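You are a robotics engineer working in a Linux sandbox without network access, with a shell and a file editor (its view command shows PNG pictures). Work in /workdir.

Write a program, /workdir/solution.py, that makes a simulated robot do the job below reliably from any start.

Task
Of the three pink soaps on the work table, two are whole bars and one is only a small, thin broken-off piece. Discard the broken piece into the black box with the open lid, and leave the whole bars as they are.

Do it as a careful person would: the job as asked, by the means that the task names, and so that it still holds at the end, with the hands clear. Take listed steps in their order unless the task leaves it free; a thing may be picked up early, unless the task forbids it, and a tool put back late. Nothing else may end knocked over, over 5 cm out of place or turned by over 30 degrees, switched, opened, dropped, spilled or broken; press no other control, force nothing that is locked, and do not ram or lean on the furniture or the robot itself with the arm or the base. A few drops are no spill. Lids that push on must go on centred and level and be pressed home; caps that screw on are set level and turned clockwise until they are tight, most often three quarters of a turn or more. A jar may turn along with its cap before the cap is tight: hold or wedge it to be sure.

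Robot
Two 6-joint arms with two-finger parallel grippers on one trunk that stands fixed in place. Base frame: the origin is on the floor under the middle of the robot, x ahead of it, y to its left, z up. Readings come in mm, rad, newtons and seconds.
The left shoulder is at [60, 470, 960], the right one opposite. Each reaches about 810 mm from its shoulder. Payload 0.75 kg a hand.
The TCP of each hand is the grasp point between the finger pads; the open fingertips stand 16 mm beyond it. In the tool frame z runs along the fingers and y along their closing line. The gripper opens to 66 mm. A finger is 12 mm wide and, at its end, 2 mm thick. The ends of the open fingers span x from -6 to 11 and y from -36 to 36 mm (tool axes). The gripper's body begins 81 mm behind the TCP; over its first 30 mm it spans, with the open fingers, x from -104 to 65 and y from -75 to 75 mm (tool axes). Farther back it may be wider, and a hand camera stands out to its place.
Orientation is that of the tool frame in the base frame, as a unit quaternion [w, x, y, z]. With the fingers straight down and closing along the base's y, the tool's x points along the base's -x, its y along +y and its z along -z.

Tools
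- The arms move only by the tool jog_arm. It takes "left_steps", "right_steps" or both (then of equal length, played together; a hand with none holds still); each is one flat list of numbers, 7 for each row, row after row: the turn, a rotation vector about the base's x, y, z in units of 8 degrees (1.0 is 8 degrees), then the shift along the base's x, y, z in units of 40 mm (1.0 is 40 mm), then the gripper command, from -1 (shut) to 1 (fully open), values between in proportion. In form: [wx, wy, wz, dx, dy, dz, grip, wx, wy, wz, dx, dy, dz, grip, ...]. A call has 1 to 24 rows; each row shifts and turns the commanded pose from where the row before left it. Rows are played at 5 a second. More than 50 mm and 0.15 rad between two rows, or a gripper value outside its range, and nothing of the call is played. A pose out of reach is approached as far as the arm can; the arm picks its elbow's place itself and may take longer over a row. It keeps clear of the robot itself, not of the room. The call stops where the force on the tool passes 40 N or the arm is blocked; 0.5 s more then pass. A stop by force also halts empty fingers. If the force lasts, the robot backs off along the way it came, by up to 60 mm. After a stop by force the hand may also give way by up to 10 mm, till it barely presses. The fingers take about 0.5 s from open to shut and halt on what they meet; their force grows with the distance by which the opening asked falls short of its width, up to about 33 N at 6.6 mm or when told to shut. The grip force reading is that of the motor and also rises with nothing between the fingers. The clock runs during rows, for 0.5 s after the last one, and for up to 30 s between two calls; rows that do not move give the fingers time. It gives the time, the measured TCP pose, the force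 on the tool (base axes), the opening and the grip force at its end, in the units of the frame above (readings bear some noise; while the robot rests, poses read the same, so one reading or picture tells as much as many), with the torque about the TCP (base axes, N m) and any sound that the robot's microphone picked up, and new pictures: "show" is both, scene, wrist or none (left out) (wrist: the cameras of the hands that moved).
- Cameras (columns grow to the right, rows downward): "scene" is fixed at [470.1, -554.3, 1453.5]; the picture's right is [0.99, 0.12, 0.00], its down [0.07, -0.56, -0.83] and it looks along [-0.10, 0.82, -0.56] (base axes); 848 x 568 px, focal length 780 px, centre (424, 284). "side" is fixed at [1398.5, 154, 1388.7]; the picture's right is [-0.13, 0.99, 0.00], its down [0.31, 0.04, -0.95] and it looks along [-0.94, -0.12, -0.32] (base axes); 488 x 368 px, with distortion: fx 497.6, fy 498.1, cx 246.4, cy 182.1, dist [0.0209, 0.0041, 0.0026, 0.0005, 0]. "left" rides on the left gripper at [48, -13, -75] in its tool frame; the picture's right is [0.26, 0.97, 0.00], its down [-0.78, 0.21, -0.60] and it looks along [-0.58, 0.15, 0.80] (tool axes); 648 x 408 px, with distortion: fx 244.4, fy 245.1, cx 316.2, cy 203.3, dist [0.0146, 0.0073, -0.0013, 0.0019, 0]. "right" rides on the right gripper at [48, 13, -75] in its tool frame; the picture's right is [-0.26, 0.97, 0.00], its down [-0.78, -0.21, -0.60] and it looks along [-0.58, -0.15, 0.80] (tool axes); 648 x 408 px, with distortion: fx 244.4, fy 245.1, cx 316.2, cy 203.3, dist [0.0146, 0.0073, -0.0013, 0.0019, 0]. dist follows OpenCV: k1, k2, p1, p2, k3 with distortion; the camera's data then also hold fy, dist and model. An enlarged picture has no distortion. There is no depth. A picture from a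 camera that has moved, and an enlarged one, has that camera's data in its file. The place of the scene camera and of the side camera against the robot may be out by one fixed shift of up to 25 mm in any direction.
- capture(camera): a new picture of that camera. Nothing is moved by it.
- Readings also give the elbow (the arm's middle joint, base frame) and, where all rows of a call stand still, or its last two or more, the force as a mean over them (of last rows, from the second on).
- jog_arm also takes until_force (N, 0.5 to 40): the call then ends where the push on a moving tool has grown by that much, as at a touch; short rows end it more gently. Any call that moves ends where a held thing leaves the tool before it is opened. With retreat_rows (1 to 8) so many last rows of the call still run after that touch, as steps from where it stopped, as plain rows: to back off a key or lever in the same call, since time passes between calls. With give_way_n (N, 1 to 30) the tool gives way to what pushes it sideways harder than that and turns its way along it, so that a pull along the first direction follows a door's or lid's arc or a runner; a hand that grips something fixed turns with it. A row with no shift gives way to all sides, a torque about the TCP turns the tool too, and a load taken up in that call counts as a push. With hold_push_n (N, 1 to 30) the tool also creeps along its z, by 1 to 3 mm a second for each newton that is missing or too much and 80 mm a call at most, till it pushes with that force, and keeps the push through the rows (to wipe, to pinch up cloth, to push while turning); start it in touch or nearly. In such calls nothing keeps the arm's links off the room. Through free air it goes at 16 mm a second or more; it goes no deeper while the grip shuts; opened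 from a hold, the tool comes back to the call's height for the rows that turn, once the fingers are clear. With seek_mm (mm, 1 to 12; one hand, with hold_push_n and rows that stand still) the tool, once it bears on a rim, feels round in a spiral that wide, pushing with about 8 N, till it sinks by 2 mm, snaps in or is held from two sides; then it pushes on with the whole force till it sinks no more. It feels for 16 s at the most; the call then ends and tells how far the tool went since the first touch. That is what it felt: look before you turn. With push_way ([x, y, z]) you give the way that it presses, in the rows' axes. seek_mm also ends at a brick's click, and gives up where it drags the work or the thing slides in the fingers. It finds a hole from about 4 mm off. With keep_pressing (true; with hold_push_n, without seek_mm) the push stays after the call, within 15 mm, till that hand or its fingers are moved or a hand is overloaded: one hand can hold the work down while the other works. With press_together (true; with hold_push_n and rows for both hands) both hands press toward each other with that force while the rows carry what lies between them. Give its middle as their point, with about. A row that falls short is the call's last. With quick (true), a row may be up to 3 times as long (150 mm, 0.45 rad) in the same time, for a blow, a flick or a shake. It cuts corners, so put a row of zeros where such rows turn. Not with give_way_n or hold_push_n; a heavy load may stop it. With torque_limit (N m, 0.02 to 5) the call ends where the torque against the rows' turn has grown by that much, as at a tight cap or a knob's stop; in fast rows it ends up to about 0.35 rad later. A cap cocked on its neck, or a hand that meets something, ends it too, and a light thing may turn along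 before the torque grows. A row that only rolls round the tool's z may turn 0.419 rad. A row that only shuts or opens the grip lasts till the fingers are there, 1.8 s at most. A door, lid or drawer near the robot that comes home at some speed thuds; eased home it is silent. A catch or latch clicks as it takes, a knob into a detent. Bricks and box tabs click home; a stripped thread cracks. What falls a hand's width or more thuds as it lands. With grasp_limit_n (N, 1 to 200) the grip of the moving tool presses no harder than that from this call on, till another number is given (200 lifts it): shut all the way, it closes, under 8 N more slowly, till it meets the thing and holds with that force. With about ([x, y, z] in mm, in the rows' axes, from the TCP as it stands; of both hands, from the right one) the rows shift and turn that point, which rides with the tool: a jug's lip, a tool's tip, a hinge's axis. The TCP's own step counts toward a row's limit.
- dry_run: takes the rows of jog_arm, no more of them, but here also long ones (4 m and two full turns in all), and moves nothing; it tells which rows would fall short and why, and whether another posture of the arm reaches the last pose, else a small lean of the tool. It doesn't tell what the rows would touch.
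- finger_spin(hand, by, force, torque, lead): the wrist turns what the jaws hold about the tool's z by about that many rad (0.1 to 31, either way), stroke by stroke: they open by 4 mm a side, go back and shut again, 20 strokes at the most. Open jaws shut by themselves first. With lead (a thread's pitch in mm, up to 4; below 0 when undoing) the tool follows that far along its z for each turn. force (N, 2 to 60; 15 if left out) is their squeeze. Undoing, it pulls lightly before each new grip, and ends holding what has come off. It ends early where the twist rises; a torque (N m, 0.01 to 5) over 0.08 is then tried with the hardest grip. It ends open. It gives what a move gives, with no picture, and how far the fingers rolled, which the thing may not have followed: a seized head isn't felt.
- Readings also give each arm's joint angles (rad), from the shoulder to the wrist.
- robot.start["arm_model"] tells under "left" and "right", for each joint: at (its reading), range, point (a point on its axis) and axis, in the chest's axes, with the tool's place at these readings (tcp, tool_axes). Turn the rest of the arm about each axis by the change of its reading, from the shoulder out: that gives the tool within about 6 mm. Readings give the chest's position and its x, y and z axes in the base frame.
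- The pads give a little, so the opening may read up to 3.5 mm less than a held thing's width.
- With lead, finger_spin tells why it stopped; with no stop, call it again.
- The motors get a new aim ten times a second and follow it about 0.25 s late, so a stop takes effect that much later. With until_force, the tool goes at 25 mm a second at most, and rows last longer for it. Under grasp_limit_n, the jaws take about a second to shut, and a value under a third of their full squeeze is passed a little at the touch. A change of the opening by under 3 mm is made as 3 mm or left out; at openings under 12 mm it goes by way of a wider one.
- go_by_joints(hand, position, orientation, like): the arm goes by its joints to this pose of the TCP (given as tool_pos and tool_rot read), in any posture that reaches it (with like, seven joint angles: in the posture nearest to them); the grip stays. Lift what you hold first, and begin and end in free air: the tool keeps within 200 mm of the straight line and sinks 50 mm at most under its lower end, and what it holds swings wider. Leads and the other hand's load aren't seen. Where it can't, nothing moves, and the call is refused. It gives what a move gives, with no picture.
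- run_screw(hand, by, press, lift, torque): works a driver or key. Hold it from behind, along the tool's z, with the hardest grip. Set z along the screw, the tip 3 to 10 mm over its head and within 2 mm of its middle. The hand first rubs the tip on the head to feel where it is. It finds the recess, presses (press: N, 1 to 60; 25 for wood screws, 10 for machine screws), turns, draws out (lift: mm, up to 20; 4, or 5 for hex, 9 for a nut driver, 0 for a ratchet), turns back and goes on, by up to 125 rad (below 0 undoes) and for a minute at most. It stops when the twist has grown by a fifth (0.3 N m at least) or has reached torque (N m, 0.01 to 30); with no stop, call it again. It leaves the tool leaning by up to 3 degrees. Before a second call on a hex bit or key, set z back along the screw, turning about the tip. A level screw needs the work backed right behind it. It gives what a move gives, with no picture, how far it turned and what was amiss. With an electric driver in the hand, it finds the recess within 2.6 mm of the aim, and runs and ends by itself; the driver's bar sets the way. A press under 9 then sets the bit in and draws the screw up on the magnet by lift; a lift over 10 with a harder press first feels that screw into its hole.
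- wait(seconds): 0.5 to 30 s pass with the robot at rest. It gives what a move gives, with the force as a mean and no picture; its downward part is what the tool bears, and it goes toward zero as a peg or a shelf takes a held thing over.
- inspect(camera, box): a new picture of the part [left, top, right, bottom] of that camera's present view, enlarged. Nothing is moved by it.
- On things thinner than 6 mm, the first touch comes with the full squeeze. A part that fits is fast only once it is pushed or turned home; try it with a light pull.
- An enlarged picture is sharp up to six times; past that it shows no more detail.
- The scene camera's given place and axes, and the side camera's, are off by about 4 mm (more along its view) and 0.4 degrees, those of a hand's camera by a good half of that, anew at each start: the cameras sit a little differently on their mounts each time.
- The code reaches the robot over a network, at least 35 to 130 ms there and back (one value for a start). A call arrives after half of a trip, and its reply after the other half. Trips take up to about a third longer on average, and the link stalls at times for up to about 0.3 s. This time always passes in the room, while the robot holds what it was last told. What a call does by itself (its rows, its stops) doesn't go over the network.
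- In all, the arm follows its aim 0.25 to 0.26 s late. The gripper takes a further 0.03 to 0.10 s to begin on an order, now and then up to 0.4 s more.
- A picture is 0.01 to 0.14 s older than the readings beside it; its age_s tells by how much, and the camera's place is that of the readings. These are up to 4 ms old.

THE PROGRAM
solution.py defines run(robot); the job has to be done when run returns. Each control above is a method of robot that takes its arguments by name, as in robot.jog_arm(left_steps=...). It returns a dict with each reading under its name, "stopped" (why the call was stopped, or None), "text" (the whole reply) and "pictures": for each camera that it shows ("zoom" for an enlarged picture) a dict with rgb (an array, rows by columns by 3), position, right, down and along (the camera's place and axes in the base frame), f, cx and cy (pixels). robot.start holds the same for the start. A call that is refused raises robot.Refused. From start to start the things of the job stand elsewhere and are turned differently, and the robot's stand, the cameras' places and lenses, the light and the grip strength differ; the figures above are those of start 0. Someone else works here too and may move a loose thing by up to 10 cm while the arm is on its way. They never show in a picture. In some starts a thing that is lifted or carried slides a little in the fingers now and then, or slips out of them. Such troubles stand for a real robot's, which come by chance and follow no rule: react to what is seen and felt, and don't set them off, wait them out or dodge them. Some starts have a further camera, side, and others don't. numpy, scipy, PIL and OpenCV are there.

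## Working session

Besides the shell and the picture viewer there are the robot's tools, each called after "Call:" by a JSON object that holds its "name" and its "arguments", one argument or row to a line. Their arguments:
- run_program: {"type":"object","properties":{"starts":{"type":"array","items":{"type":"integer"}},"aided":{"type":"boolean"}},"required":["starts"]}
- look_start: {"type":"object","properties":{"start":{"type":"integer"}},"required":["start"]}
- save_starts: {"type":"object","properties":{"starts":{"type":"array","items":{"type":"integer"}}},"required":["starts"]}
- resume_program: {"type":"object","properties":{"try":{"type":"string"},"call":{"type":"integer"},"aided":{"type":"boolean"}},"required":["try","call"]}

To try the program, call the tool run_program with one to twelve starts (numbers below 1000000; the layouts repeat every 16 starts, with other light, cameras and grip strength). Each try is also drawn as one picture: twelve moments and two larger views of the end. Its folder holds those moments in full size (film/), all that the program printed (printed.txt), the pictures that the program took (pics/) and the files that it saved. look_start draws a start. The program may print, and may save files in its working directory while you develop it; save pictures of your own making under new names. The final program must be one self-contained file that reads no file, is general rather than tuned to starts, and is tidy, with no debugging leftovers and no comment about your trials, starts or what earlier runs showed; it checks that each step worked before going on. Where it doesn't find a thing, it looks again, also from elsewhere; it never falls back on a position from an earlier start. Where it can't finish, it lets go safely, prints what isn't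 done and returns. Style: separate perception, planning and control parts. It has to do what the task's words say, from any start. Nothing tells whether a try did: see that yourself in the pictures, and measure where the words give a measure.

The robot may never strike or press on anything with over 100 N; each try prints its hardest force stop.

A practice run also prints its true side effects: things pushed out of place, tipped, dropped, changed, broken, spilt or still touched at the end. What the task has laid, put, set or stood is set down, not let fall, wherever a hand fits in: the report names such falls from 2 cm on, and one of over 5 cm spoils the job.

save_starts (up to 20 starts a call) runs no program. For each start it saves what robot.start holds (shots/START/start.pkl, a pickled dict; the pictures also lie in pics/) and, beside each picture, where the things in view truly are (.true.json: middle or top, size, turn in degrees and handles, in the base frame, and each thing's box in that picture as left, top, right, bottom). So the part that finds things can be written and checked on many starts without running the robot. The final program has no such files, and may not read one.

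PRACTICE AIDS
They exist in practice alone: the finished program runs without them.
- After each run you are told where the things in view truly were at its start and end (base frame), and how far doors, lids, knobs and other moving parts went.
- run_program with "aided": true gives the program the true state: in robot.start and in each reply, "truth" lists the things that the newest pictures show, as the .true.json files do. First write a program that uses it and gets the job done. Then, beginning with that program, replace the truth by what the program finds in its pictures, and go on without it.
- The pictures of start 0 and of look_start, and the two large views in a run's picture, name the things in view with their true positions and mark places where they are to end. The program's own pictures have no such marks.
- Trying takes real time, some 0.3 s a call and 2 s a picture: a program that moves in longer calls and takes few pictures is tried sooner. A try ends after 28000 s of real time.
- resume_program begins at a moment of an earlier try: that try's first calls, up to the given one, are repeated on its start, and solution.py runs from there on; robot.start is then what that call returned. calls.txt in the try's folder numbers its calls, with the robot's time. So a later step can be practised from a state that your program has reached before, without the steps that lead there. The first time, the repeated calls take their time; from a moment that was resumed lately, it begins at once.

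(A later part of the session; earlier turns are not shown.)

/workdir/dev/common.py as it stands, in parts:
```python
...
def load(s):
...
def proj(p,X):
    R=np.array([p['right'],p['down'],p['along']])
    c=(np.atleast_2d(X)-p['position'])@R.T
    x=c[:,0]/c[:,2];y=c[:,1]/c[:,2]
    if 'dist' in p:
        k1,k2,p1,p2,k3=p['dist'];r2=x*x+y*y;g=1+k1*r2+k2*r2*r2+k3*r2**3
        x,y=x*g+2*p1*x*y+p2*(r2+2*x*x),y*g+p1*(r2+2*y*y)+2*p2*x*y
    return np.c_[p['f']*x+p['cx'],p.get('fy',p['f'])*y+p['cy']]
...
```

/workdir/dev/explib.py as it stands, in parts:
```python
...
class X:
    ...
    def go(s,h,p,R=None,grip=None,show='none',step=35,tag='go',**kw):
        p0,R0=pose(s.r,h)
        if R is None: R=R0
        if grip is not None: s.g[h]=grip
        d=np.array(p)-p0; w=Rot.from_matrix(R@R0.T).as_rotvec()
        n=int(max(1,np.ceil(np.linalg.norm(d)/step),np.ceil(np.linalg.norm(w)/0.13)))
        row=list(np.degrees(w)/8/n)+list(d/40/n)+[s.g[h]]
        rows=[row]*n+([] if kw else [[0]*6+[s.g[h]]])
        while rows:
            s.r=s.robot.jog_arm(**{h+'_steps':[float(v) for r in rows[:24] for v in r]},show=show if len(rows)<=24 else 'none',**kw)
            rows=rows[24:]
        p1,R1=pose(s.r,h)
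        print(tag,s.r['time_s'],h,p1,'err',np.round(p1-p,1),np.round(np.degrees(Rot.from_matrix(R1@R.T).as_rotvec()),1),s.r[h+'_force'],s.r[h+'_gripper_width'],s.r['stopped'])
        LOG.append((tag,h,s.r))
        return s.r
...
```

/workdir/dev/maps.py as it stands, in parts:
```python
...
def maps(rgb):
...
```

Call:
{"name": "run_program", "arguments": {
  "starts": [0,5,12],
  "aided": true
}}

```text
start 0: the program ran to its end; ended at 65 s after 36 calls; force stops 0; side effects: none; picture: runs/004_start0/film.png
truly, at the start (base frame, mm): soap end middle [385.0, 154.0, 847.0], turned -123.0 degrees; cotton pad box middle [570.0, -34.0, 891.0], turned 24.0 degrees; soap bar middle [400.0, 230.0, 858.0], turned 90.0 degrees; soap bar middle [400.0, -20.0, 858.0], turned 160.0 degrees; cotton pad box lid middle [561.0, -13.0, 984.0], turned to 80.0 degrees (shut 0.0, open 80.0); sewing machine crank middle [630.0, 267.0, 1040.0], turned to -0.0 degrees (shut 0.0, open 360.0); sewing machine stitch length dial middle [570.0, 335.0, 950.0], turned to 0.0 degrees (shut 0.0, open 120.0)
truly, at the end (base frame, mm): soap end middle [385.0, 154.0, 847.0], turned -123.0 degrees; cotton pad box middle [570.0, -34.0, 891.0], turned 24.0 degrees; soap bar middle [400.0, 230.0, 858.0], turned 90.0 degrees; sewing machine stitch length dial middle [570.0, 335.0, 950.0], turned to 0.0 degrees (shut 0.0, open 120.0)
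truly, parts that move: cotton pad box lid turns from 0 (shut) to 80 (open) degrees: 80 at the start, 80 to 80 on the way, 80 at the end; sewing machine crank turns from 0 (shut) to 360 (open) degrees: -0 at the start, -0 to -0 on the way, -0 at the end; sewing machine stitch length dial turns from 0 (shut) to 120 (open) degrees: 0 at the start, 0 to 0 on the way, 0 at the end; work table notions top drawer slides from 0 (shut) to 350 (open) mm: 0 at the start, 0 to 0 on the way, 0 at the end
ft [ 380.8  146.6 1102.5] err [0.8 1.6 2.5] [ 0.  -0.2  0.1] [11.0, -10.3, 7.3] 66.1 None
cal 23.6 left [ 414.4  108.2 1095.1] err [-5.6  3.2  5.1] [-1.  -0.9  0.1] [-10.9, 10.9, -8.0] 66.1 None
cal 25.4 left [ 440.4  123.6 1091.5] err [ 0.4 -1.4  1.5] [ 0.3  0.1 -0.8] [-13.4, 16.0, -11.2] 66.1 None
cal 27.8 left [ 383.6  144.  1082.2] err [ 3.6 -1.  -7.8] [0.5 1.7 0.8] [3.5, -4.7, -2.3] 66.1 None
cal 29.5 left [ 376.8  169.  1090.3] err [-3.2  4.  10.3] [-1.5  0.  -0.3] [-13.1, 13.0, -12.7] 66.1 None
cal 32.9 left [ 380.6  163.4 1079.9] err [ 0.6 -1.6 -0.1] [ 1.   0.1 -0.6] [-13.8, 12.7, -9.8] 66.1 None
go 35.3 left [ 202.8  328.7 1173.4] err [ 2.8 -1.3  3.4] [-0.1 -0.1  0.4] [6.7, -5.7, 9.3] 66.1 None
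cal 37.9 right [ 308.   -78.9 1117.8] err [-2.  -3.9 -2.2] [-0.6  0.3 -0. ] [-5.9, -13.0, -5.4] 66.1 None
cal 39.1 right [ 338.6  -44.4 1079.7] err [-1.4  0.6 -0.3] [-0.1 -0.  -0. ] [-8.1, -13.6, -5.6] 66.1 None
cal 41.0 right [ 340.9  -43.5 1079.2] err [ 0.9  1.5 -0.8] [0.5 0.8 0.4] [-8.5, -14.4, -8.1] 66.1 None
cal 44.0 right [ 340.6  -45.9 1079.9] err [ 0.6 -0.9 -0.1] [-1.3 -0.3 -0.3] [-7.6, -16.6, -8.5] 66.1 None
cal 46.0 right [ 340.1  -42.1 1078.5] err [ 0.1  2.9 -1.5] [ 0.2  0.5 -0. ] [-0.8, 0.0, 0.8] 66.1 None
cal 47.4 right [ 401.1  -45.  1085.2] err [1.1 0.  5.2] [ 0.5 -0.4 -0.1] [0.2, 1.1, 3.5] 66.1 None
cal 48.8 right [399.3 -48.  978.3] err [ -0.7  -3.  -21.7] [-2.   1.9  0. ] [18.3, 21.5, 4.1] 66.1 None
cal 50.2 right [ 400.1  -44.3 1102.1] err [ 0.1  0.7 22.1] [ 2.1 -1.7 -0.3] [-6.5, -8.3, -3.5] 66.1 None
cal 51.1 right [ 400.   -40.5 1093.6] err [  0.  -25.5  13.6] [ 1.3 -1.1 -0. ] [-8.2, -12.5, -6.8] 66.1 None
cal 52.0 right [ 399.7  -40.9 1056.1] err [ -0.3   4.1 -23.9] [-2.5  1.8 -0.1] [2.4, 4.1, -3.8] 66.1 None
cal 54.0 right [ 382.6  -24.7 1108.5] err [2.6 0.3 8.5] [ 0.6 -0.7  0.5] [10.1, 16.4, 5.5] 66.1 None
cal 55.3 right [ 413.7   10.4 1103.2] err [-6.3 -4.6 13.2] [ 1.6 -1.2  0.1] [-12.4, -17.1, -9.8] 66.1 None
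cal 56.9 right [4.3480e+02 6.0000e-01 1.0944e+03] err [-5.2  5.6  4.4] [ 1.9 -4.   8.1] [-4.6, -7.1, -1.7] 66.1 None
cal 59.1 right [ 384.4  -21.9 1074.1] err [  4.4   3.1 -15.9] [-0.6  1.6 -0.5] [14.2, 18.6, 7.1] 66.1 None
cal 60.7 right [ 378.   -44.5 1095.2] err [-2.   0.5 15.2] [ 8.  -1.2 -5.6] [-6.0, -7.2, -2.5] 66.1 None
cal 62.1 right [ 380.   -41.8 1074.9] err [ 0.   3.2 -5.1] [ 3.1 -4.  60.2] [7.2, 8.4, 0.0] 66.1 None
go 65.2 right [ 199.2 -330.4 1186.3] err [-0.8 -0.4 16.3] [ 0.4 -1.4  0.1] [4.8, 6.7, 8.8] 66.1 None

start 5: the program ran to its end; ended at 66 s after 36 calls; force stops 0; side effects: none; picture: runs/004_start5/film.png
truly, at the start (base frame, mm): soap end middle [366.0, 25.0, 847.0], turned 21.0 degrees; cotton pad box middle [562.0, -22.0, 891.0], turned 155.0 degrees; soap bar middle [400.0, 130.0, 858.0], turned 90.0 degrees; soap bar middle [400.0, -120.0, 858.0], turned 160.0 degrees; cotton pad box lid middle [552.0, -43.0, 984.0], turned to 80.0 degrees (shut 0.0, open 80.0); sewing machine stitch length dial middle [570.0, 235.0, 950.0], turned to 0.0 degrees (shut 0.0, open 120.0); sewing machine crank middle [630.0, 167.0, 1040.0], turned to -0.0 degrees (shut 0.0, open 360.0)
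truly, at the end (base frame, mm): soap end middle [366.0, 25.0, 847.0], turned 21.0 degrees; cotton pad box middle [562.0, -22.0, 891.0], turned 155.0 degrees; soap bar middle [400.0, -120.0, 858.0], turned 160.0 degrees; soap bar middle [400.0, 130.0, 858.0], turned 90.0 degrees
truly, parts that move: cotton pad box lid turns from 0 (shut) to 80 (open) degrees: 80 at the start, 80 to 80 on the way, 80 at the end; sewing machine stitch length dial turns from 0 (shut) to 120 (open) degrees: 0 at the start, 0 to 0 on the way, 0 at the end; sewing machine crank turns from 0 (shut) to 360 (open) degrees: -0 at the start, -0 to -0 on the way, -0 at the end; work table notions top drawer slides from 0 (shut) to 350 (open) mm: 0 at the start, 0 to 0 on the way, 0 at the end
cal 22.4 left [ 383.    45.  1100.8] err [3.  0.  0.8] [ 0.3 -0.2 -0.1] [10.9, -14.7, 4.7] 66.0 None
cal 23.6 left [ 414.     7.9 1102.8] err [-6.   2.9 12.8] [-1.9 -1.  -0.4] [-11.0, 15.7, -7.7] 66.0 None
cal 25.4 left [ 439.    22.9 1094.5] err [-1.  -2.1  4.5] [-0.5 -1.3 -2.1] [-4.4, 6.2, -1.1] 66.0 None
cal 27.8 left [ 384.1   43.2 1070.6] err [  4.1  -1.8 -19.4] [1.6 1.  0.7] [13.0, -16.6, 4.5] 66.0 None
cal 29.6 left [ 378.5   69.3 1092.9] err [-1.5  4.3 12.9] [-2.3  0.6  1.1] [-0.4, 0.3, 1.8] 66.0 None
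cal 31.9 left [ 379.    66.6 1080.1] err [-1.   1.6  0.1] [  0.9  -0.6 -26.8] [2.1, -0.7, 1.0] 66.0 None
go 34.9 left [ 200.5  328.9 1180.7] err [ 0.5 -1.1 10.7] [-0.7 -0.1  0.1] [4.2, -8.6, 8.7] 66.0 None
cal 36.9 right [ 307.7 -179.6 1118. ] err [-2.3 -4.6 -2. ] [-0.5 -0.2  0.5] [-7.2, -11.2, -7.0] 66.0 None
cal 38.0 right [ 339.1 -144.6 1079.5] err [-0.9  0.4 -0.5] [ 0.1  0.  -0.2] [-9.0, -10.5, -6.7] 66.0 None
cal 40.0 right [ 341.2 -145.  1080.4] err [1.2 0.  0.4] [0.7 0.7 0.2] [-7.6, -11.0, -7.4] 66.0 None
cal 43.0 right [ 340.7 -146.7 1080.9] err [ 0.7 -1.7  0.9] [-1.5 -0.1 -0.3] [-7.2, -12.3, -9.1] 66.0 None
cal 44.9 right [ 340.3 -141.9 1079.4] err [ 0.3  3.1 -0.6] [ 0.3  0.8 -0.1] [2.9, 5.3, 6.6] 66.0 None
cal 46.3 right [ 399.  -145.7 1080.1] err [-1.  -0.7  0.1] [0.3 0.1 0.2] [-14.4, -13.9, -10.3] 66.0 None
cal 47.7 right [ 401.2 -145.7  999.6] err [ 1.2 -0.7 -0.4] [0.1 0.3 0.3] [5.5, 5.7, 6.1] 66.0 None
cal 49.0 right [ 399.9 -144.9 1080.8] err [-0.1  0.1  0.8] [-0.  -0.1 -0.1] [-14.3, -15.1, -11.1] 66.0 None
cal 50.0 right [ 399.9 -115.7 1078.3] err [-0.1 -0.7 -1.7] [-0.1 -0.  -0.1] [-13.8, -18.1, -12.0] 66.0 None
cal 51.0 right [ 402.6 -138.1 1067.7] err [  2.6   6.9 -12.3] [-1.4  1.1 -0.3] [17.3, 17.8, 8.5] 66.0 None
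cal 52.8 right [ 381.  -127.9 1102.5] err [ 1.  -2.9  2.5] [-0.  -0.3  0.1] [11.9, 12.5, 5.1] 66.0 None
cal 53.9 right [ 414.6  -88.2 1099.4] err [-5.4 -3.2  9.4] [ 1.2 -0.9  0.3] [-12.2, -12.1, -8.9] 66.0 None
cal 55.7 right [ 440.  -104.1 1090.5] err [0.  0.9 0.5] [-0.5  0.1  0.3] [-14.6, -17.8, -11.6] 66.0 None
cal 58.3 right [ 386.  -120.6 1078.9] err [  6.    4.4 -11.1] [-0.4  1.8 -0.5] [14.2, 15.1, 5.1] 66.0 None
cal 60.0 right [ 376.5 -150.8 1093. ] err [-3.5 -5.8 13. ] [ 2.  -0.1  0.2] [-15.7, -15.0, -13.0] 66.0 None
cal 63.4 right [ 380.6 -144.9 1079.9] err [ 0.6  0.1 -0.1] [-1.4  0.5  0.6] [3.4, 1.9, 6.3] 66.0 None
go 65.8 right [ 203.2 -327.1 1173.1] err [3.2 2.9 3.1] [ 0.2  0.7 -0.5] [8.7, 5.9, 10.9] 66.0 None

start 12: the program ran to its end; ended at 69 s after 36 calls; force stops 0; side effects: none; picture: runs/004_start12/film.png
truly, at the start (base frame, mm): soap end middle [470.0, 61.0, 847.0], turned -19.0 degrees; cotton pad box middle [599.0, 0.0, 891.0], turned 35.0 degrees; soap bar middle [450.0, 180.0, 858.0], turned 90.0 degrees; soap bar middle [450.0, -70.0, 858.0], turned 160.0 degrees; cotton pad box lid middle [586.0, 19.0, 984.0], turned to 80.0 degrees (shut 0.0, open 80.0); sewing machine stitch length dial middle [620.0, 285.0, 950.0], turned to 0.0 degrees (shut 0.0, open 120.0); sewing machine crank middle [680.0, 217.0, 1040.0], turned to -0.0 degrees (shut 0.0, open 360.0)
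truly, at the end (base frame, mm): soap end middle [470.0, 61.0, 847.0], turned -19.0 degrees; cotton pad box middle [599.0, 0.0, 891.0], turned 35.0 degrees; soap bar middle [450.0, 180.0, 858.0], turned 90.0 degrees
truly, parts that move: cotton pad box lid turns from 0 (shut) to 80 (open) degrees: 80 at the start, 80 to 80 on the way, 80 at the end; sewing machine stitch length dial turns from 0 (shut) to 120 (open) degrees: 0 at the start, 0 to 0 on the way, 0 at the end; sewing machine crank turns from 0 (shut) to 360 (open) degrees: -0 at the start, -0 to -0 on the way, -0 at the end; work table notions top drawer slides from 0 (shut) to 350 (open) mm: 0 at the start, 0 to 0 on the way, 0 at the end
65.9 None
cal 23.7 left [ 430.4   96.2 1100.6] err [0.4 1.2 0.6] [0.3 0.4 0.1] [11.9, -12.9, 4.5] 65.9 None
cal 25.0 left [ 464.6   58.1 1101. ] err [-5.4  3.1 11. ] [-1.4 -1.6 -0.3] [-11.6, 12.2, -8.4] 65.9 None
cal 26.8 left [ 489.8   73.2 1088.1] err [-0.2 -1.8 -1.9] [ 0.6  0.5 -0.1] [-11.9, 14.3, -6.8] 65.9 None
cal 29.6 left [ 435.3   92.4 1079.3] err [  5.3  -2.6 -10.7] [0.3 1.9 0.3] [14.8, -14.0, 5.2] 65.9 None
cal 31.4 left [ 427.8  119.5 1092.4] err [-2.2  4.5 12.4] [-1.3  0.3 -0.2] [-8.8, 8.5, -5.5] 65.9 None
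cal 34.4 left [ 428.7  116.4 1079.9] err [-1.3  1.4 -0.1] [  1.8  -0.1 -10.7] [-3.4, 4.1, -0.8] 65.9 None
go 37.4 left [ 202.1  327.7 1176.1] err [ 2.1 -2.3  6.1] [-0.4  0.2  0.2] [5.6, -4.7, 6.9] 65.9 None
cal 39.9 right [ 356.7 -129.5 1115.7] err [-3.3 -4.5 -4.3] [-0.5  0.3  0.3] [-9.0, -13.5, -8.6] 65.9 None
cal 41.1 right [ 390.5  -94.4 1080.4] err [0.5 0.6 0.4] [0.2 0.2 0.2] [-10.9, -15.4, -7.4] 65.9 None
cal 43.1 right [ 390.8  -93.7 1080.3] err [0.8 1.3 0.3] [0.6 0.6 0.3] [-7.9, -11.7, -8.0] 65.9 None
cal 46.2 right [ 389.5  -96.  1081. ] err [-0.5 -1.   1. ] [-1.2  0.  -0.4] [-6.8, -9.7, -3.5] 65.9 None
cal 48.2 right [ 390.9  -92.9 1081.4] err [0.9 2.1 1.4] [ 0.3  0.5 -0.2] [0.6, 2.8, 5.0] 65.9 None
cal 49.7 right [ 451.8  -94.6 1081.5] err [1.8 0.4 1.5] [ 0.7 -0.3  0.2] [-10.9, -9.1, -4.1] 65.9 None
cal 51.1 right [449.7 -95.6 978. ] err [ -0.3  -0.6 -22. ] [-1.9  2.   0.2] [23.6, 21.5, 5.2] 65.9 None
cal 52.5 right [ 451.   -94.7 1094.7] err [ 1.   0.3 14.7] [ 0.9 -1.1 -0.1] [-11.6, -11.2, -8.6] 65.9 None
cal 53.4 right [ 449.7  -84.  1085.5] err [ -0.3 -19.    5.5] [ 0.3 -0.4  0.1] [2.7, 2.7, 2.6] 65.9 None
cal 54.4 right [ 451.1  -92.  1074.6] err [ 1.1  3.  -5.4] [ 0.1 -0.2 -0.1] [4.6, 5.3, -1.3] 65.9 None
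cal 56.3 right [ 429.5  -76.9 1088.7] err [ -0.5  -1.9 -11.3] [-1.5  1.5 -0.1] [6.1, 6.1, -3.1] 65.9 None
cal 57.5 right [ 465.4  -36.1 1110.4] err [-4.6 -1.1 20.4] [ 2.  -1.9  0.3] [-15.8, -18.0, -12.1] 65.9 None
cal 59.2 right [ 487.4  -50.6 1085.2] err [-2.6  4.4 -4.8] [-0.  -1.8  4.6] [-7.3, -7.0, -4.3] 65.9 None
cal 61.6 right [ 434.3  -72.6 1080.6] err [ 4.3  2.4 -9.4] [ 0.2  2.5 -0.6] [12.3, 11.5, 1.5] 65.9 None
cal 63.6 right [ 429.   -93.2 1089.1] err [-1.   1.8  9.1] [ 6.6 -0.5 -3.6] [-2.3, -2.7, -5.4] 65.9 None
cal 65.6 right [ 427.1  -95.1 1081.5] err [-2.9 -0.1  1.5] [ 1.8 -3.  54. ] [-2.6, -3.9, -6.5] 65.9 None
go 68.7 right [ 199.7 -329.4 1178.2] err [-0.3  0.6  8.2] [-1.1 -0.4  0.3] [2.8, 0.3, -9.1] 65.9 None
```

```bash
cd /workdir; mkdir -p src; cat > src/a_geom.py <<'EOF'
"""Pick the broken-off piece of soap from the work table and discard it into the open black box.

Parts of this file: geometry (sizes of the things and of the hand), perception (outlines of
known shapes fitted to the pictures), planning (reach and clearance), control (moves that are
corrected by what the hand camera sees) and the job itself.  Lengths are in mm, angles in rad.
"""
import itertools
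from dataclasses import dataclass, replace

import cv2
import numpy as np
from scipy.spatial.transform import Rotation

# ======================================================================================
# Geometry
# ======================================================================================

TABLE_Z = 840.0
UP = np.array([0.0, 0.0, 1.0])
HANDS = ("left", "right")


def turn(rotvec):
    return Rotation.from_rotvec(rotvec).as_matrix()


def rotvec_of(matrix):
    return Rotation.from_matrix(matrix).as_rotvec()


def unit(v):
    return v / np.linalg.norm(v, axis=-1, keepdims=True)


def ramp(value, zero, one):
    return np.clip((value - zero) / (one - zero), 0.0, 1.0)


@dataclass(frozen=True)
class Pose:
    """A frame: its origin p and its axes as the columns of R.  Both may be stacks."""
    p: np.ndarray
    R: np.ndarray

    def __getitem__(self, index):
        return Pose(self.p[index], self.R[index])

    def apply(self, points):
        return points @ np.swapaxes(self.R, -1, -2) + self.p[..., None, :]

    def local(self, points):
        return (points - self.p) @ self.R

    def shifted(self, shift):
        return Pose(self.p + shift, self.R)

    def towards(self, other, fractions):
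        """Poses at these fractions of the straight way to another pose."""
        f = np.asarray(fractions, float)[:, None]
        return Pose(self.p + f * (other.p - self.p), turn(f * rotvec_of(other.R @ self.R.T)) @ self.R)


@dataclass(frozen=True)
class Block:
    """An oriented cuboid."""
    centre: np.ndarray
    half: np.ndarray
    R: np.ndarray

    @staticmethod
    def spanning(xs, ys, zs):
        low, high = np.array([xs, ys, zs], float).T
        return Block((low + high) / 2, (high - low) / 2, np.eye(3))

    def placed(self, pose):
        return Block(pose.p + pose.R @ self.centre, self.half, pose.R @ self.R)

    def corners(self):
        return self.centre + (np.array(list(itertools.product((-1, 1), repeat=3))) * self.half) @ self.R.T

    def distance(self, points):
        """Signed distance of points from the surface."""
        q = np.abs((points - self.centre) @ self.R) - self.half
        return np.linalg.norm(np.maximum(q, 0), axis=-1) + np.minimum(q.max(axis=-1), 0)


def rounded_slab(size, corner, edge):
    """Vertices of a slab that stands on z = 0, with round corners and round upper and lower edges."""
    vertices = []
    for rise, inset in ((0, 1), (0.3, 0.3), (1, 0)):
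        for angle in np.radians([0, 30, 60, 90]):
            radius = corner - inset * edge
            x = size[0] / 2 - corner + radius * np.cos(angle)
            y = size[1] / 2 - corner + radius * np.sin(angle)
            vertices += itertools.product((-x, x), (-y, y), (rise * edge, size[2] - rise * edge))
    return np.unique(np.round(vertices, 3), axis=0)


@dataclass(frozen=True)
class Shape:
    """A kind of thing in its own frame, whose origin lies on the table."""
    name: str
    colour: str        # the colour map in which it stands out
    hulls: tuple       # vertices of the convex parts that make its outline
    blocks: tuple      # what the hand has to keep clear of
    core: np.ndarray   # a point well inside it
    yaws: np.ndarray   # the turns at which it is looked for


def soap_shape(name, size, corner, edge):
    x, y, z = size
    return Shape(name, "pink", (rounded_slab(size, corner, edge),),
                 (Block.spanning((-x / 2, x / 2), (-y / 2, y / 2), (0, z)),),
                 np.array([0, 0, z / 2]), np.radians(np.arange(0, 180, 15)))


PIECE_SIZE = np.array([46.0, 31.0, 14.0])
PIECE = soap_shape("piece", PIECE_SIZE, 12.0, 3.5)
BAR = soap_shape("bar", (76.0, 54.0, 36.0), 5.0, 5.0)

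# The box has its hinge on its +y side; the open lid leans a little over the mouth.
BOX_SIZE = np.array([88.0, 70.0, 102.0])
BOX_WALL = 3.0
BOX_BODY = Block.spanning((-44, 44), (-35, 35), (0, 102))
BOX_LID = Block.spanning((-44, 44), (-68.5, 1.5), (-9, 1)).placed(
    Pose(np.array([0, 32.7, 111.0]), turn([-np.radians(80), 0, 0])))
BOX_WALLS = (Block.spanning((-44, -41), (-35, 35), (0, 102)), Block.spanning((41, 44), (-35, 35), (0, 102)),
             Block.spanning((-44, 44), (-35, -32), (0, 102)), Block.spanning((-44, 44), (32, 35), (0, 102)))
BOX = Shape("box", "dark", (rounded_slab(BOX_SIZE, 2.0, 1.0), BOX_LID.corners()), BOX_WALLS + (BOX_LID,),
            np.array([0, 0, 60.0]), np.radians(np.arange(0, 360, 12)))

# The hand in the tool frame.  A finger's rows: z, x from, x to, and y from, y to outside its pad.
FINGERTIP = 16.0
FULL_OPENING = 66.0
FINGER_SECTIONS = np.array([[16, -5, 8, 0, 2], [-10, -13, 15, 2, 15], [-35, -22, 21, 4, 25],
                            [-55, -30, 30, 6, 28], [-64, -28, 28, 7, 28], [-76, -21, 21, 7, 28]], float)
HAND_BLOCKS = (Block.spanning((-22, 24), (-77, 77), (-107, -76)),
               Block.spanning((-116, -62), (-26, 26), (-143, -98)),
               Block.spanning((-62, 33), (-32, 32), (-180, -90)))
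HAND_CAMERA = {"left": Block.spanning((24, 66), (-26, -2), (-97, -72)),
               "right": Block.spanning((24, 66), (2, 26), (-97, -72))}


def finger_points(opening, side, sections=FINGER_SECTIONS):
    return np.array([(x, side * (opening / 2 + y), z) for z, x0, x1, y0, y1 in sections
                     for x in (x0, x1) for y in (y0, y1)])


def tool_pose(reading, hand):
    w, x, y, z = reading[hand + "_tool_rot"]
    return Pose(np.array(reading[hand + "_tool_pos"], float), Rotation.from_quat([x, y, z, w]).as_matrix())

EOF
cat > src/b_perc.py <<'EOF'

# ======================================================================================
# Perception
# ======================================================================================

@dataclass(eq=False)
class Thing:
    shape: Shape
    p: np.ndarray
    yaw: float
    score: float = 0.0

    @property
    def pose(self):
        return Pose(self.p, turn(UP * self.yaw))

    @property
    def core(self):
        return self.pose.apply(self.shape.core[None])[0]

    def blocks(self):
        return [block.placed(self.pose) for block in self.shape.blocks]


@dataclass(frozen=True)
class Offset:
    """How far a camera or a hand truly is from its reading: a shift, and a turn about a pivot."""
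    shift: np.ndarray
    rotvec: np.ndarray

    def true_pose(self, read):
        return Pose(read.p + self.shift, turn(self.rotvec) @ read.R)

    def read_pose(self, true):
        return Pose(true.p - self.shift, turn(-self.rotvec) @ true.R)


NO_OFFSET = Offset(np.zeros(3), np.zeros(3))


def colour_maps(rgb):
    """How much each pixel looks like soap, black plastic, green enamel or the wooden top (0 to 1)."""
    image = cv2.GaussianBlur(rgb.astype(np.float32), (0, 0), 0.7) + 2
    red, blue = np.log(image[..., 0] / image[..., 1]), np.log(image[..., 2] / image[..., 1])
    level = image.max(axis=2)
    wooden = (blue < -0.14) & (blue > -0.6) & (red > 0.04) & (red < 0.33) & (level > 105)
    wood_red, wood_blue, wood_level = ([np.median(c[wooden]) for c in (red, blue, level)]
                                       if wooden.sum() > 500 else (0.17, -0.3, 185.0))
    red, blue, level = red / wood_red, blue / wood_blue, level / wood_level
    pink = ramp(blue, 0.7, 0.2) * ramp(red, 0.3, 0.65) * ramp(level, 0.42, 0.6)
    return {"pink": pink,
            "dark": ramp(level, 0.55, 0.2),
            "green": ramp(red * wood_red, -0.02, -0.1) * ramp(level, 0.1, 0.17),
            "wood": ramp(blue, 0.25, 0.5) * ramp(red, 0.15, 0.4) * ramp(level, 0.35, 0.5)}


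class View:
    """One picture, free of distortion, with the place of its camera and the parts that the robot hides."""

    def __init__(self, camera, picture, reading, offset=NO_OFFSET, held=None):
        self.camera, self.offset = camera, offset
        self.focal = np.array([picture["f"], picture.get("fy", picture["f"])])
        self.middle = np.array([picture["cx"], picture["cy"]])
        self.read = Pose(np.array(picture["position"], float), Rotation.from_matrix(
            np.array([picture["right"], picture["down"], picture["along"]]).T).as_matrix())
        self.pivot = tool_pose(reading, camera).p if camera in HANDS else self.read.p
        self.rgb = np.ascontiguousarray(picture["rgb"])
        self.open = np.ones(self.rgb.shape[:2], np.float32)
        if picture.get("dist") is not None:
            K = np.array([[self.focal[0], 0, self.middle[0]], [0, self.focal[1], self.middle[1]], [0, 0, 1]])
            self.rgb, self.open = (cv2.undistort(a, K, np.array(picture["dist"], float))
                                   for a in (self.rgb, self.open))
        self.open = (self.open > 0.99).astype(np.uint8)
        self.maps = colour_maps(self.rgb)
        for hand in HANDS:
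            self._hide_hand(hand, reading, held)
        self.open = cv2.erode(self.open, np.ones((5, 5), np.uint8), borderValue=0)

    def _hide_hand(self, hand, reading, held):
        tool = tool_pose(reading, hand)
        parts = [finger_points(reading[hand + "_gripper_width"], side) for side in (-1, 1)]
        if hand != self.camera:
            parts += [block.corners() for block in HAND_BLOCKS]
        if held is not None and held[0] == hand:
            parts.append(held[1])
        for part in parts:
            seen = self.read.local(tool.apply(part))
            seen = seen[seen[:, 2] > 4]
            if len(seen) >= 3:
                pixels = np.clip(seen[:, :2] / seen[:, 2:] * self.focal + self.middle, -8000, 8000)
                hull = cv2.convexHull(pixels.astype(np.int32))
                cv2.fillConvexPoly(self.open, hull, 0)
                cv2.polylines(self.open, [hull], True, 0, 12)

    @property
    def frame(self):
        R = turn(self.offset.rotvec)
        return Pose(self.pivot + self.offset.shift + R @ (self.read.p - self.pivot), R @ self.read.R)

    def project(self, points):
        """Pixels and depths of points."""
        seen = self.frame.local(points)
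        depth = np.maximum(seen[..., 2], 1.0)
        return seen[..., :2] / depth[..., None] * self.focal + self.middle, depth

    def at(self, image, pixels):
        """The image's values at the nearest pixels, 0 beyond its border."""
        col, row = np.moveaxis(np.rint(np.clip(pixels, -1, 9999)).astype(int), -1, 0)
        inside = (col >= 0) & (row >= 0) & (col < image.shape[1]) & (row < image.shape[0])
        return image[row * inside, col * inside] * inside

    def hulls(self, thing):
        """For each convex part: the points that make its outline, and their pixels."""
        found = []
        for vertices in thing.shape.hulls:
            points = thing.pose.apply(vertices)
            pixels, depth = self.project(points)
            if depth.min() > 20:
                order = cv2.convexHull(pixels.astype(np.float32), returnPoints=False)[:, 0]
                found.append((points[order], pixels[order]))
        return found

    def outline(self, thing, count, others=()):
        """Points spread along a thing's outline, with the outward normals in the picture."""
        hulls = self.hulls(thing)
        distance = np.linalg.norm(thing.core - self.frame.p)
        fronts = [h for other in others if other is not thing and
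                  np.linalg.norm(other.core - self.frame.p) < distance for h in self.hulls(other)]
        result = [np.zeros((0, 5))]
        for index, (points, pixels) in enumerate(hulls):
            steps = np.roll(pixels, -1, axis=0) - pixels
            ends = np.r_[0, np.cumsum(np.linalg.norm(steps, axis=1))]
            along = (np.arange(count) + 0.5) / count * ends[-1]
            edge = np.searchsorted(ends, along) - 1
            share = ((along - ends[edge]) / np.diff(ends)[edge])[:, None]
            samples = points[edge] * (1 - share) + np.roll(points, -1, axis=0)[edge] * share
            normals = unit(steps[edge])[:, ::-1] * (1, -1)
            just_outside = self.project(samples)[0] + 2 * normals
            free = np.ones(count, bool)
            for _, cover in hulls[:index] + hulls[index + 1:] + fronts:
                free &= ~inside_polygon(cover, just_outside)
            result.append(np.c_[samples, normals][free])
        result = np.vstack(result)
        return result[:, :3], result[:, 3:]

    def evidence(self, colour, pixels, normals, gap):
        """Per outline pixel: +1 for a clear edge of that colour, 0 if hidden, -1 against it."""
        inner, outer = pixels - gap * normals, pixels + gap * normals
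        own, dark = self.maps[colour], self.maps["dark"]
        inside, outside = self.at(own, inner), self.at(own, outer)
        visible = self.at(self.open, inner) * self.at(self.open, outer)
        if colour == "pink":
            outside = np.maximum(outside, 0.6 * (1 - self.at(self.maps["wood"], outer)))
        against = self.at(self.maps["wood"], inner) if colour == "dark" else (1 - inside) * (1 - self.at(dark, inner))
        return (inside * (1 - outside) - against) * visible

    def gap(self, point, width):
        return max(1.5, width * self.focal[0] / self.project(point)[1])

    def score(self, thing):
        points, normals = self.outline(thing, 48)
        if not len(points):
            return 0.0
        return float(self.evidence(thing.shape.colour, self.project(points)[0], normals,
                                   self.gap(thing.core, 2.5)).mean())


def inside_polygon(corners, pixels):
    steps = np.roll(corners, -1, axis=0) - corners
    relative = pixels[:, None] - corners
    return (steps[:, 0] * relative[..., 1] - steps[:, 1] * relative[..., 0] > 0).all(axis=1)


def find_edges(view, thing, others, reach):
    """Where the picture shows the edges near a thing's expected outline: points, normals, pixels."""
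    points, normals = view.outline(thing, 64, others)
    if not len(points):
        return points, normals, normals
    pixels = view.project(points)[0]
    reach = int(np.ceil(max(2.5, view.gap(thing.core, reach))))
    steps = np.arange(-reach - 2, reach + 2.1, 0.5)
    lines = pixels[:, None] + steps[:, None] * normals[:, None]
    grid = np.clip(lines, -9, 9999).astype(np.float32)
    profile = cv2.remap(view.maps[thing.shape.colour].astype(np.float32), grid, None, cv2.INTER_LINEAR)
    visible = view.at(view.open, lines) > 0
    drop = (profile[:, :-8] - profile[:, 8:]) * (visible[:, :-8] & visible[:, 8:])
    best = np.argmax(drop * (1 - 0.3 * (steps[4:-4] / reach) ** 2), axis=1)
    rows = np.arange(len(best))
    window = best[:, None] + np.arange(8)
    fall = np.maximum(-np.diff(profile, axis=1)[rows[:, None], window], 0) + 1e-9
    place = ((steps[window] + 0.25) * fall).sum(axis=1) / fall.sum(axis=1)
    edges = pixels + place[:, None] * normals
    good = drop[rows, best] > 0.4
    if thing.shape.colour == "pink":
        good &= view.at(view.maps["dark"], edges + 3 * normals) < 0.4
    return points[good], normals[good], edges[good]


def adjust(views, things, view_spread, thing_spread, rounds, observe):
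    """Least squares over the cameras' offsets and the things' places, each held near its present value.

    view_spread: per view (mm, rad); thing_spread: per thing (mm across, mm up, rad).  For each of the
    rounds, observe(view, thing, round) gives points on the thing, directions and where they are seen.
    """
    spread = np.concatenate([np.repeat(s, 3) for s in view_spread] +
                            [[s[0], s[0], s[1], s[2]] for s in thing_spread])
    spread = np.maximum(spread, 1e-6)
    moved = np.zeros(len(spread))
    for stage in rounds:
        normal, rhs = np.diag(spread ** -2.0), -moved / spread ** 2
        for i, view in enumerate(views):
            frame, pivot = view.frame, view.pivot + view.offset.shift
            for j, thing in enumerate(things):
                points, directions, seen, weights = observe(view, thing, stage)
                if not len(points):
                    continue
                pixels, depth = view.project(points)
                slope = directions * view.focal / depth[:, None]
                slope = np.c_[slope, -(slope * (pixels - view.middle) / view.focal).sum(axis=1)] @ frame.R.T
                J = np.c_[-slope, -np.cross(points - pivot, slope), slope, np.cross(points - thing.p, slope)[:, 2]]
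                columns = np.r_[6 * i + np.arange(6), 6 * len(views) + 4 * j + np.arange(4)]
                normal[np.ix_(columns, columns)] += J.T @ (J * weights[:, None])
                rhs[columns] += J.T @ (weights * ((seen - pixels) * directions).sum(axis=1))
        step = np.linalg.solve(normal, rhs)
        moved += step
        for view, change in zip(views, step[:6 * len(views)].reshape(-1, 6)):
            view.offset = Offset(view.offset.shift + change[:3],
                                 rotvec_of(turn(change[3:]) @ turn(view.offset.rotvec)))
        for thing, change in zip(things, step[6 * len(views):].reshape(-1, 4)):
            thing.p, thing.yaw = thing.p + change[:3], thing.yaw + change[3]


def fit_outlines(views, things, view_spread, thing_spread, reaches=(6, 6, 4, 4, 3, 2, 2, 2), others=None):
    """Pull the things' outlines onto the edges in the pictures; reaches: how far edges are sought (mm)."""
    def observe(view, thing, reach):
        points, normals, edges = find_edges(view, thing, others or things, reach)
        if len(points) < 8:
            return points[:0], normals, edges, None
        miss = ((edges - view.project(points)[0]) * normals).sum(axis=1)
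        tolerance = max(0.8, 0.35 * view.gap(thing.core, reach))
        return points, normals, edges, 0.3 / (1 + (miss / tolerance) ** 2)

    adjust(views, things, view_spread, thing_spread, reaches, observe)

EOF
cat > dev/lib.py <<'EOF'
import glob,sys,pickle,json
exec(''.join(open(f).read() for f in sorted(glob.glob('/workdir/src/*.py'))))
sys.path.insert(0,'/workdir/dev')
from common import load
np.set_printoptions(precision=1,suppress=True,linewidth=200)
def true_things(T):
    out=[]
    for t in T:
        if t['name'] in('soap end','soap bar','cotton pad box'):
            sh={'soap end':PIECE,'soap bar':BAR,'cotton pad box':BOX}[t['name']]
            out.append(Thing(sh,np.array(t['centre'][:2]+[840.]),np.radians(t['yaw']+(90 if sh is PIECE else 0))))
    return out
def overlay(v,things,k=1,gamma=0.7):
    im=(255*(v.rgb[:,:,::-1]/255.)**gamma).astype(np.uint8)
    im=cv2.resize(im,None,fx=k,fy=k,interpolation=cv2.INTER_CUBIC)
    cs,_=cv2.findContours(v.open,cv2.RETR_LIST,cv2.CHAIN_APPROX_SIMPLE)
    cv2.drawContours(im,[(c*k).astype(np.int32) for c in cs],-1,(255,128,0),1)
    for t in things:
        for _,px in v.hulls(t):
            cv2.polylines(im,[np.round(np.clip((px+.5)*k-.5,-3000,3000)*16).astype(np.int32)],True,{'piece':(0,0,255),'bar':(0,255,0),'box':(0,255,255)}.get(t.shape.name,(255,0,255)),1,cv2.LINE_AA,4)
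    return im
def sheet(ims,cols,fn='/workdir/dev/v.png',size=None):
    if size: ims=[cv2.resize(i,size,interpolation=cv2.INTER_AREA) for i in ims]
    while len(ims)%cols: ims.append(np.zeros_like(ims[0]))
    cv2.imwrite(fn,np.vstack([np.hstack(ims[i:i+cols]) for i in range(0,len(ims),cols)]))
EOF
cat > dev/cal.py <<'EOF'
exec(open('/workdir/dev/lib.py').read())
ims=[];DATA={}
for s in (0,5,12):
    st,L=pickle.load(open(f'runs/004_start{s}/log.pkl','rb'))
    th=true_things(load(s)[1])
    for i,(t,h,r) in enumerate(L):
        if t!='cal': continue
        v=View(h,r['pictures'][h],r)
        best=None
        fr=v.frame
        O=[(x,)+v.outline(x,40) for x in th]
        for a in np.radians(np.arange(-9,9.1,1.)):
          for b in np.radians(np.arange(-9,9.1,1.)):
            for c in np.radians([-4,0,4]):
              w=fr.R@[a,b,c]
              v.offset=Offset((np.eye(3)-turn(w))@(v.read.p-v.pivot),w)
              sc=sum(v.evidence(x.shape.colour,v.project(P)[0],N,4).mean() for x,P,N in O if len(P))
              if best is None or sc>best[0]: best=(sc,v.offset)
        v.offset=best[1]
        fit_outlines([v],th,[(30,0.1)],[(0.3,0.1,0.005)]*4,(12,10,8,6,6,4,4,3,2,2,2))
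        sc=[v.score(x) for x in th]
        th=true_things(load(s)[1])
        q=np.array(r[h+'_joint angles'])
        print(s,h[0],'%2d'%i,np.array(r[h+'_tool_pos']).astype(int),'shift',v.offset.shift,'rot',np.degrees(v.offset.rotvec),'sc',(np.array(sc)*10).astype(int))
        DATA[(s,i)]=(h,{k:r[k] for k in r if k not in('pictures','truth')},v.offset.shift,v.offset.rotvec,sc)
        if s==0 and i in(2,4,8,14,19,29): ims.append(overlay(v,th))
sheet(ims,2)
pickle.dump(DATA,open('dev/cal.pkl','wb'))
EOF
time python dev/cal.py
```

```text
0 l  2 [ 306  200 1123] shift [-5.1 -6.3 -0.8] rot [-1.  -0.6 -0.6] sc [5 4 5 6]
0 l  3 [ 337  164 1078] shift [-3.5 -6.5 -0.2] rot [-0.9 -0.5 -0.3] sc [3 4 4 7]
0 l  4 [ 340  164 1077] shift [-9.8 -6.  -4.7] rot [-1.8 -1.3  0.2] sc [0 5 0 5]
0 l  5 [ 340  166 1077] shift [-3.6 -4.9 -0.3] rot [-1.  -0.4 -0.6] sc [9 3 6 1]
0 l  6 [ 340  165 1078] shift [-3.2 -6.2 -0.2] rot [-0.9 -0.5 -0.3] sc [3 4 4 7]
0 l  7 [ 399  163 1084] shift [-2.3 -3.8 -1.3] rot [-2.  -0.7 -1.1] sc [5 2 3 5]
0 l  8 [ 399  165 1004] shift [-0.2 -4.  -1.6] rot [-1.9 -0.3 -0.7] sc [7 2 4 1]
0 l  9 [ 400  165 1074] shift [-2.1 -3.1 -2. ] rot [-2.2 -0.7 -1.1] sc [6 2 3 4]
0 l 10 [ 402  136 1079] shift [-3.2 -4.2 -1.4] rot [-1.8 -0.7 -1.1] sc [3 2 2 5]
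0 l 11 [ 403  159 1069] shift [-2.  -3.6 -1.8] rot [-2.  -0.6 -1.1] sc [5 2 3 3]
0 l 12 [ 380  146 1102] shift [-17.3   6.5  -7.8] rot [-3.4 -3.1  0.5] sc [0 6 0 0]
0 l 13 [ 414  108 1095] shift [-16.6   6.4  -3.8] rot [-3.4 -2.9  0.6] sc [0 6 0 0]
0 l 14 [ 440  123 1091] shift [-10.    2.7   0.1] rot [-2.1 -1.2 -0.7] sc [0 1 0 0]
0 l 15 [ 383  144 1082] shift [ 7.8 -6.4  5.7] rot [-1.1  0.4 -1.9] sc [0 3 0 7]
0 l 16 [ 376  169 1090] shift [-1.8 -2.2 -4.9] rot [-2.9 -0.1 -1.4] sc [9 0 3 8]
0 l 17 [ 380  163 1079] shift [ 0.2 -5.8 -1.9] rot [-1.4  0.3 -0.9] sc [9 0 9 6]
0 r 19 [ 308  -78 1117] shift [-6.7 -1.1  0.7] rot [ 3.4  1.4 -2.2] sc [4 2 5 6]
0 r 20 [ 338  -44 1079] shift [-5.5 -0.4  1.1] rot [ 3.5  1.3 -2.3] sc [4 1 5 5]
0 r 21 [ 340  -43 1079] shift [-3.3 -1.3  2. ] rot [ 3.7  1.1 -2.4] sc [3 3 0 4]
0 r 22 [ 340  -45 1079] shift [-9.6 -5.2  1. ] rot [ 5.   1.2 -1.8] sc [0 3 0 8]
0 r 23 [ 340  -42 1078] shift [-5.7 -0.8  0.9] rot [ 3.5  1.3 -2.3] sc [4 1 5 6]
0 r 24 [ 401  -45 1085] shift [-4.  -2.1  0.8] rot [ 3.3  0.2 -2.4] sc [6 1 1 7]
0 r 25 [399 -48 978] shift [-2.2 -3.5  0.1] rot [ 4.7  0.6 -1.5] sc [0 3 0 9]
0 r 26 [ 400  -44 1102] shift [-4.1 -2.   5.1] rot [ 3.9 -0.2 -2.4] sc [6 1 3 6]
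0 r 27 [ 400  -40 1093] shift [-3.9 -2.6 -0.2] rot [ 3.1  0.4 -2.4] sc [7 1 1 7]
0 r 28 [ 399  -40 1056] shift [-1.3 -0.2 -1.4] rot [ 2.6  0.9 -1.8] sc [4 0 0 9]
0 r 29 [ 382  -24 1108] shift [-13.3 -11.7  18.8] rot [ 6.1  3.2 -1.6] sc [0 2 0 0]
0 r 30 [ 413   10 1103] shift [-11.6  -6.7   3.9] rot [ 3.8  0.5 -0.2] sc [0 3 0 0]
0 r 31 [ 434    0 1094] shift [-9.4  0.9  6.2] rot [ 2.8  0.3 -0.9] sc [0 4 0 0]
0 r 32 [ 384  -21 1074] shift [-1.7  0.   3.7] rot [ 2.7  1.1 -2.8] sc [6 3 3 2]
0 r 33 [ 378  -44 1095] shift [-2.9  1.8  2.4] rot [ 2.5 -0.1 -2.5] sc [7 4 6 9]
0 r 34 [ 380  -41 1074] shift [-3.   1.   4.3] rot [ 2.7 -0.  -2.5] sc [3 2 2 9]
5 l  2 [ 307  100 1120] shift [-12.8   0.8   2.8] rot [-3.1  3.   2.9] sc [7 4 5 2]
5 l  3 [ 337   64 1079] shift [-9.7  2.7  1.7] rot [-3.5  3.   3. ] sc [3 0 5 3]
5 l  4 [ 342   63 1079] shift [-6.1 -2.7 10.8] rot [-2.1  3.8  3.7] sc [3 4 0 2]
5 l  5 [ 341   66 1079] shift [-9.8  1.1  1.9] rot [-3.4  3.6  3.6] sc [7 2 4 1]
5 l  6 [ 339   62 1078] shift [-9.1  2.3  2.1] rot [-3.5  3.1  3.1] sc [3 0 5 3]
5 l  7 [ 400   65 1080] shift [-7.7  1.2  5.4] rot [-3.2  2.2  2.2] sc [7 5 5 2]
5 l  8 [401  64 983] shift [-6.   1.1  5.4] rot [-3.6  2.2  3.4] sc [9 4 5 1]
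5 l  9 [ 400   64 1097] shift [-7.4  0.9  7. ] rot [-2.9  2.4  2.1] sc [5 5 4 3]
5 l 10 [ 399   39 1078] shift [-7.5  0.3 17.5] rot [-5.2  0.1  1.2] sc [3 3 3 3]
5 l 11 [ 399   62 1068] shift [-9.3  3.8 -2.9] rot [-2.   3.2  2.3] sc [9 5 6 1]
5 l 12 [ 383   45 1100] shift [-15.7  14.5   5.5] rot [-5.2  2.6  2.5] sc [0 7 0 0]
5 l 13 [ 414    7 1102] shift [-20.9  27.9  14. ] rot [-6.6  1.5 -1.5] sc [0 5 0 0]
5 l 14 [ 439   22 1094] shift [-3.1 20.  21.8] rot [-10.4  -5.6  -7. ] sc [0 0 0 0]
5 l 15 [ 384   43 1070] shift [-11.6   2.7   9.5] rot [-3.6  1.9  3.6] sc [0 3 0 4]
5 l 16 [ 378   69 1092] shift [ 0.5 -6.3 16.5] rot [-2.1  2.2  2. ] sc [9 2 3 3]
5 l 17 [ 379   66 1080] shift [-5.8  0.5  6.8] rot [-2.8  1.8  1.2] sc [9 2 6 2]
5 r 19 [ 307 -179 1118] shift [5.1 0.9 4.9] rot [-7.8 -5.6  3.4] sc [5 5 4 5]
5 r 20 [ 339 -144 1079] shift [-7.2 -0.9 13.3] rot [ 8.3 -5.3 -4.1] sc [ 0 -2  0 -2]
5 r 21 [ 341 -145 1080] shift [3.5 2.1 2.4] rot [-8.5 -5.6  4.5] sc [2 4 0 5]
5 r 22 [ 340 -146 1080] shift [6.8 0.8 8.7] rot [-7.2 -4.4  4.3] sc [0 5 0 4]
5 r 23 [ 340 -141 1079] shift [17.4 -0.8  0.7] rot [-7.  -2.9  5. ] sc [6 0 4 3]
5 r 24 [ 399 -145 1080] shift [  5.4 -13.1   2.6] rot [-7.5  3.4 -3.9] sc [ 8 -2  0 -5]
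5 r 25 [ 401 -145  999] shift [ 0.1 -0.5 -1.6] rot [-8.  -4.2  4.8] sc [0 6 0 5]
5 r 26 [ 399 -144 1080] shift [ 2.9 -1.6  0.9] rot [-7.8 -3.8  3.4] sc [9 4 0 7]
5 r 27 [ 399 -115 1078] shift [-0.4  1.6  1.8] rot [-8.1 -4.7  3. ] sc [9 5 0 6]
5 r 28 [ 402 -138 1067] shift [-0.  -0.5  1.7] rot [-7.9 -4.5  3.4] sc [9 5 0 8]
5 r 29 [ 381 -127 1102] shift [-11.3   4.   -6.7] rot [-8.  -7.3  3.3] sc [0 7 4 0]
5 r 30 [ 414  -88 1099] shift [-9.1  5.2 -2.4] rot [-8.5 -6.7  3.2] sc [0 5 2 0]
5 r 31 [ 440 -104 1090] shift [-1.8  0.4 12. ] rot [-7.5 -4.   2.7] sc [0 4 0 0]
5 r 32 [ 386 -120 1078] shift [-0.3 -0.9 -6.2] rot [-8.3 -4.8  4.5] sc [7 3 4 4]
5 r 33 [ 376 -150 1093] shift [ 4.8 -2.   1.2] rot [-7.5 -3.4  3.2] sc [ 9 -1  7  8]
5 r 34 [ 380 -144 1079] shift [ 2.5 -3.7 -1.8] rot [-6.  -4.1  3.2] sc [2 1 0 9]
12 l  2 [ 356  150 1116] shift [ 0.7  0.4 -1.4] rot [ 2.3  0.4 -0.2] sc [7 3 5 6]
12 l  3 [ 387  114 1078] shift [ 3.5  2.6 -2.5] rot [ 2.   0.6 -0.4] sc [8 4 4 7]
12 l  4 [ 392  114 1080] shift [-0.9  0.  -1.4] rot [ 2.3 -0.3  0.3] sc [8 2 0 4]
12 l  5 [ 390  116 1080] shift [ 3.6  1.2 -2.2] rot [ 2.2  0.9 -0.2] sc [9 2 6 0]
12 l  6 [ 390  112 1077] shift [ 3.2  2.2 -2.8] rot [ 2.   0.5 -0.4] sc [9 4 4 7]
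12 l  7 [ 448  115 1082] shift [ 2.3  2.6 -0.5] rot [ 1.4  0.8 -1.1] sc [9 3 4 3]
12 l  8 [451 113 982] shift [ 2.3  2.6 -3.1] rot [ 1.4  0.7 -0.8] sc [8 3 5 0]
12 l  9 [ 449  116 1096] shift [ 1.8  2.7 -0.2] rot [ 1.5  0.8 -1.1] sc [9 3 3 5]
12 l 10 [ 451   85 1078] shift [-1.2  6.3 -6.7] rot [ 1.6  0.8 -1.2] sc [9 3 3 3]
12 l 11 [ 452  110 1068] shift [3.1 2.7 4.6] rot [ 0.4 -0.1 -1.2] sc [9 3 4 4]
12 l 12 [ 430   96 1100] shift [-10.7  14.3  -7.6] rot [-0.7 -1.7 -0.2] sc [0 5 0 0]
12 l 13 [ 464   58 1101] shift [-6.1 10.3 -1.4] rot [ 0.9 -1.  -1. ] sc [0 4 0 0]
12 l 14 [ 489   73 1088] shift [-12.2   7.3  -6.3] rot [ 1.4 -0.6  0.4] sc [0 3 0 0]
12 l 15 [ 435   92 1079] shift [ 3.2 -2.3  5.5] rot [ 2.7  1.  -0.9] sc [8 2 0 6]
12 l 16 [ 427  119 1092] shift [1.9 1.5 0.9] rot [ 1.8  1.3 -1.1] sc [9 1 5 6]
12 l 17 [ 428  116 1079] shift [ 0.6  5.6 -0.4] rot [ 0.8  1.1 -0.7] sc [9 4 8 2]
12 r 19 [ 356 -129 1115] shift [-14.5   8.6  14.7] rot [2.5 0.4 0.7] sc [3 0 0 3]
12 r 20 [ 390  -94 1080] shift [-12.8   7.6  12.8] rot [2.6 0.3 0.5] sc [3 0 1 4]
12 r 21 [ 390  -93 1080] shift [-13.5   6.2  12.7] rot [2.5 0.2 0.3] sc [4 1 0 4]
12 r 22 [ 389  -96 1081] shift [-10.7   9.8  14.7] rot [2.7 0.8 0.2] sc [2 1 0 5]
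12 r 23 [ 390  -92 1081] shift [-12.9   7.8  12.9] rot [2.6 0.3 0.5] sc [4 0 1 4]
12 r 24 [ 451  -94 1081] shift [-8.5 15.8 23.2] rot [ 1.8 -1.1  0.6] sc [5 0 1 5]
12 r 25 [449 -95 978] shift [-0.8  3.7 26. ] rot [1.1 3.8 2.6] sc [0 7 0 6]
12 r 26 [ 451  -94 1094] shift [-8.5 16.6 27.7] rot [ 2.  -1.5  0.6] sc [5 0 0 5]
12 r 27 [ 449  -84 1085] shift [-7.7 14.4 29.3] rot [ 2.9 -1.6  0.8] sc [6 0 0 5]
12 r 28 [ 451  -92 1074] shift [-13.7  11.4   0.6] rot [-2.6  2.4  0.6] sc [3 1 0 7]
12 r 29 [ 429  -76 1088] shift [-11.3  -3.1   2.7] rot [ 4.1 -1.6  1.7] sc [0 0 2 0]
12 r 30 [ 465  -36 1110] shift [-23.4  -8.7  15.8] rot [ 5.1 -1.   1.4] sc [0 3 0 0]
12 r 31 [ 487  -50 1085] shift [-7.3  6.7 29.2] rot [ 5.6 -0.4  3.9] sc [0 1 0 0]
12 r 32 [ 434  -72 1080] shift [-10.5   8.7  16.4] rot [ 1.7 -0.8 -0.7] sc [5 4 1 1]
12 r 33 [ 429  -93 1089] shift [-2.7 11.  36.8] rot [ 5.4 -3.4  0.8] sc [6 3 3 6]
12 r 34 [ 427  -95 1081] shift [-13.1  15.8  13.5] rot [-0.1 -0.3  0.3] sc [3 0 0 6]
real	0m59.827s
user	0m57.489s
sys	0m0.562s
```

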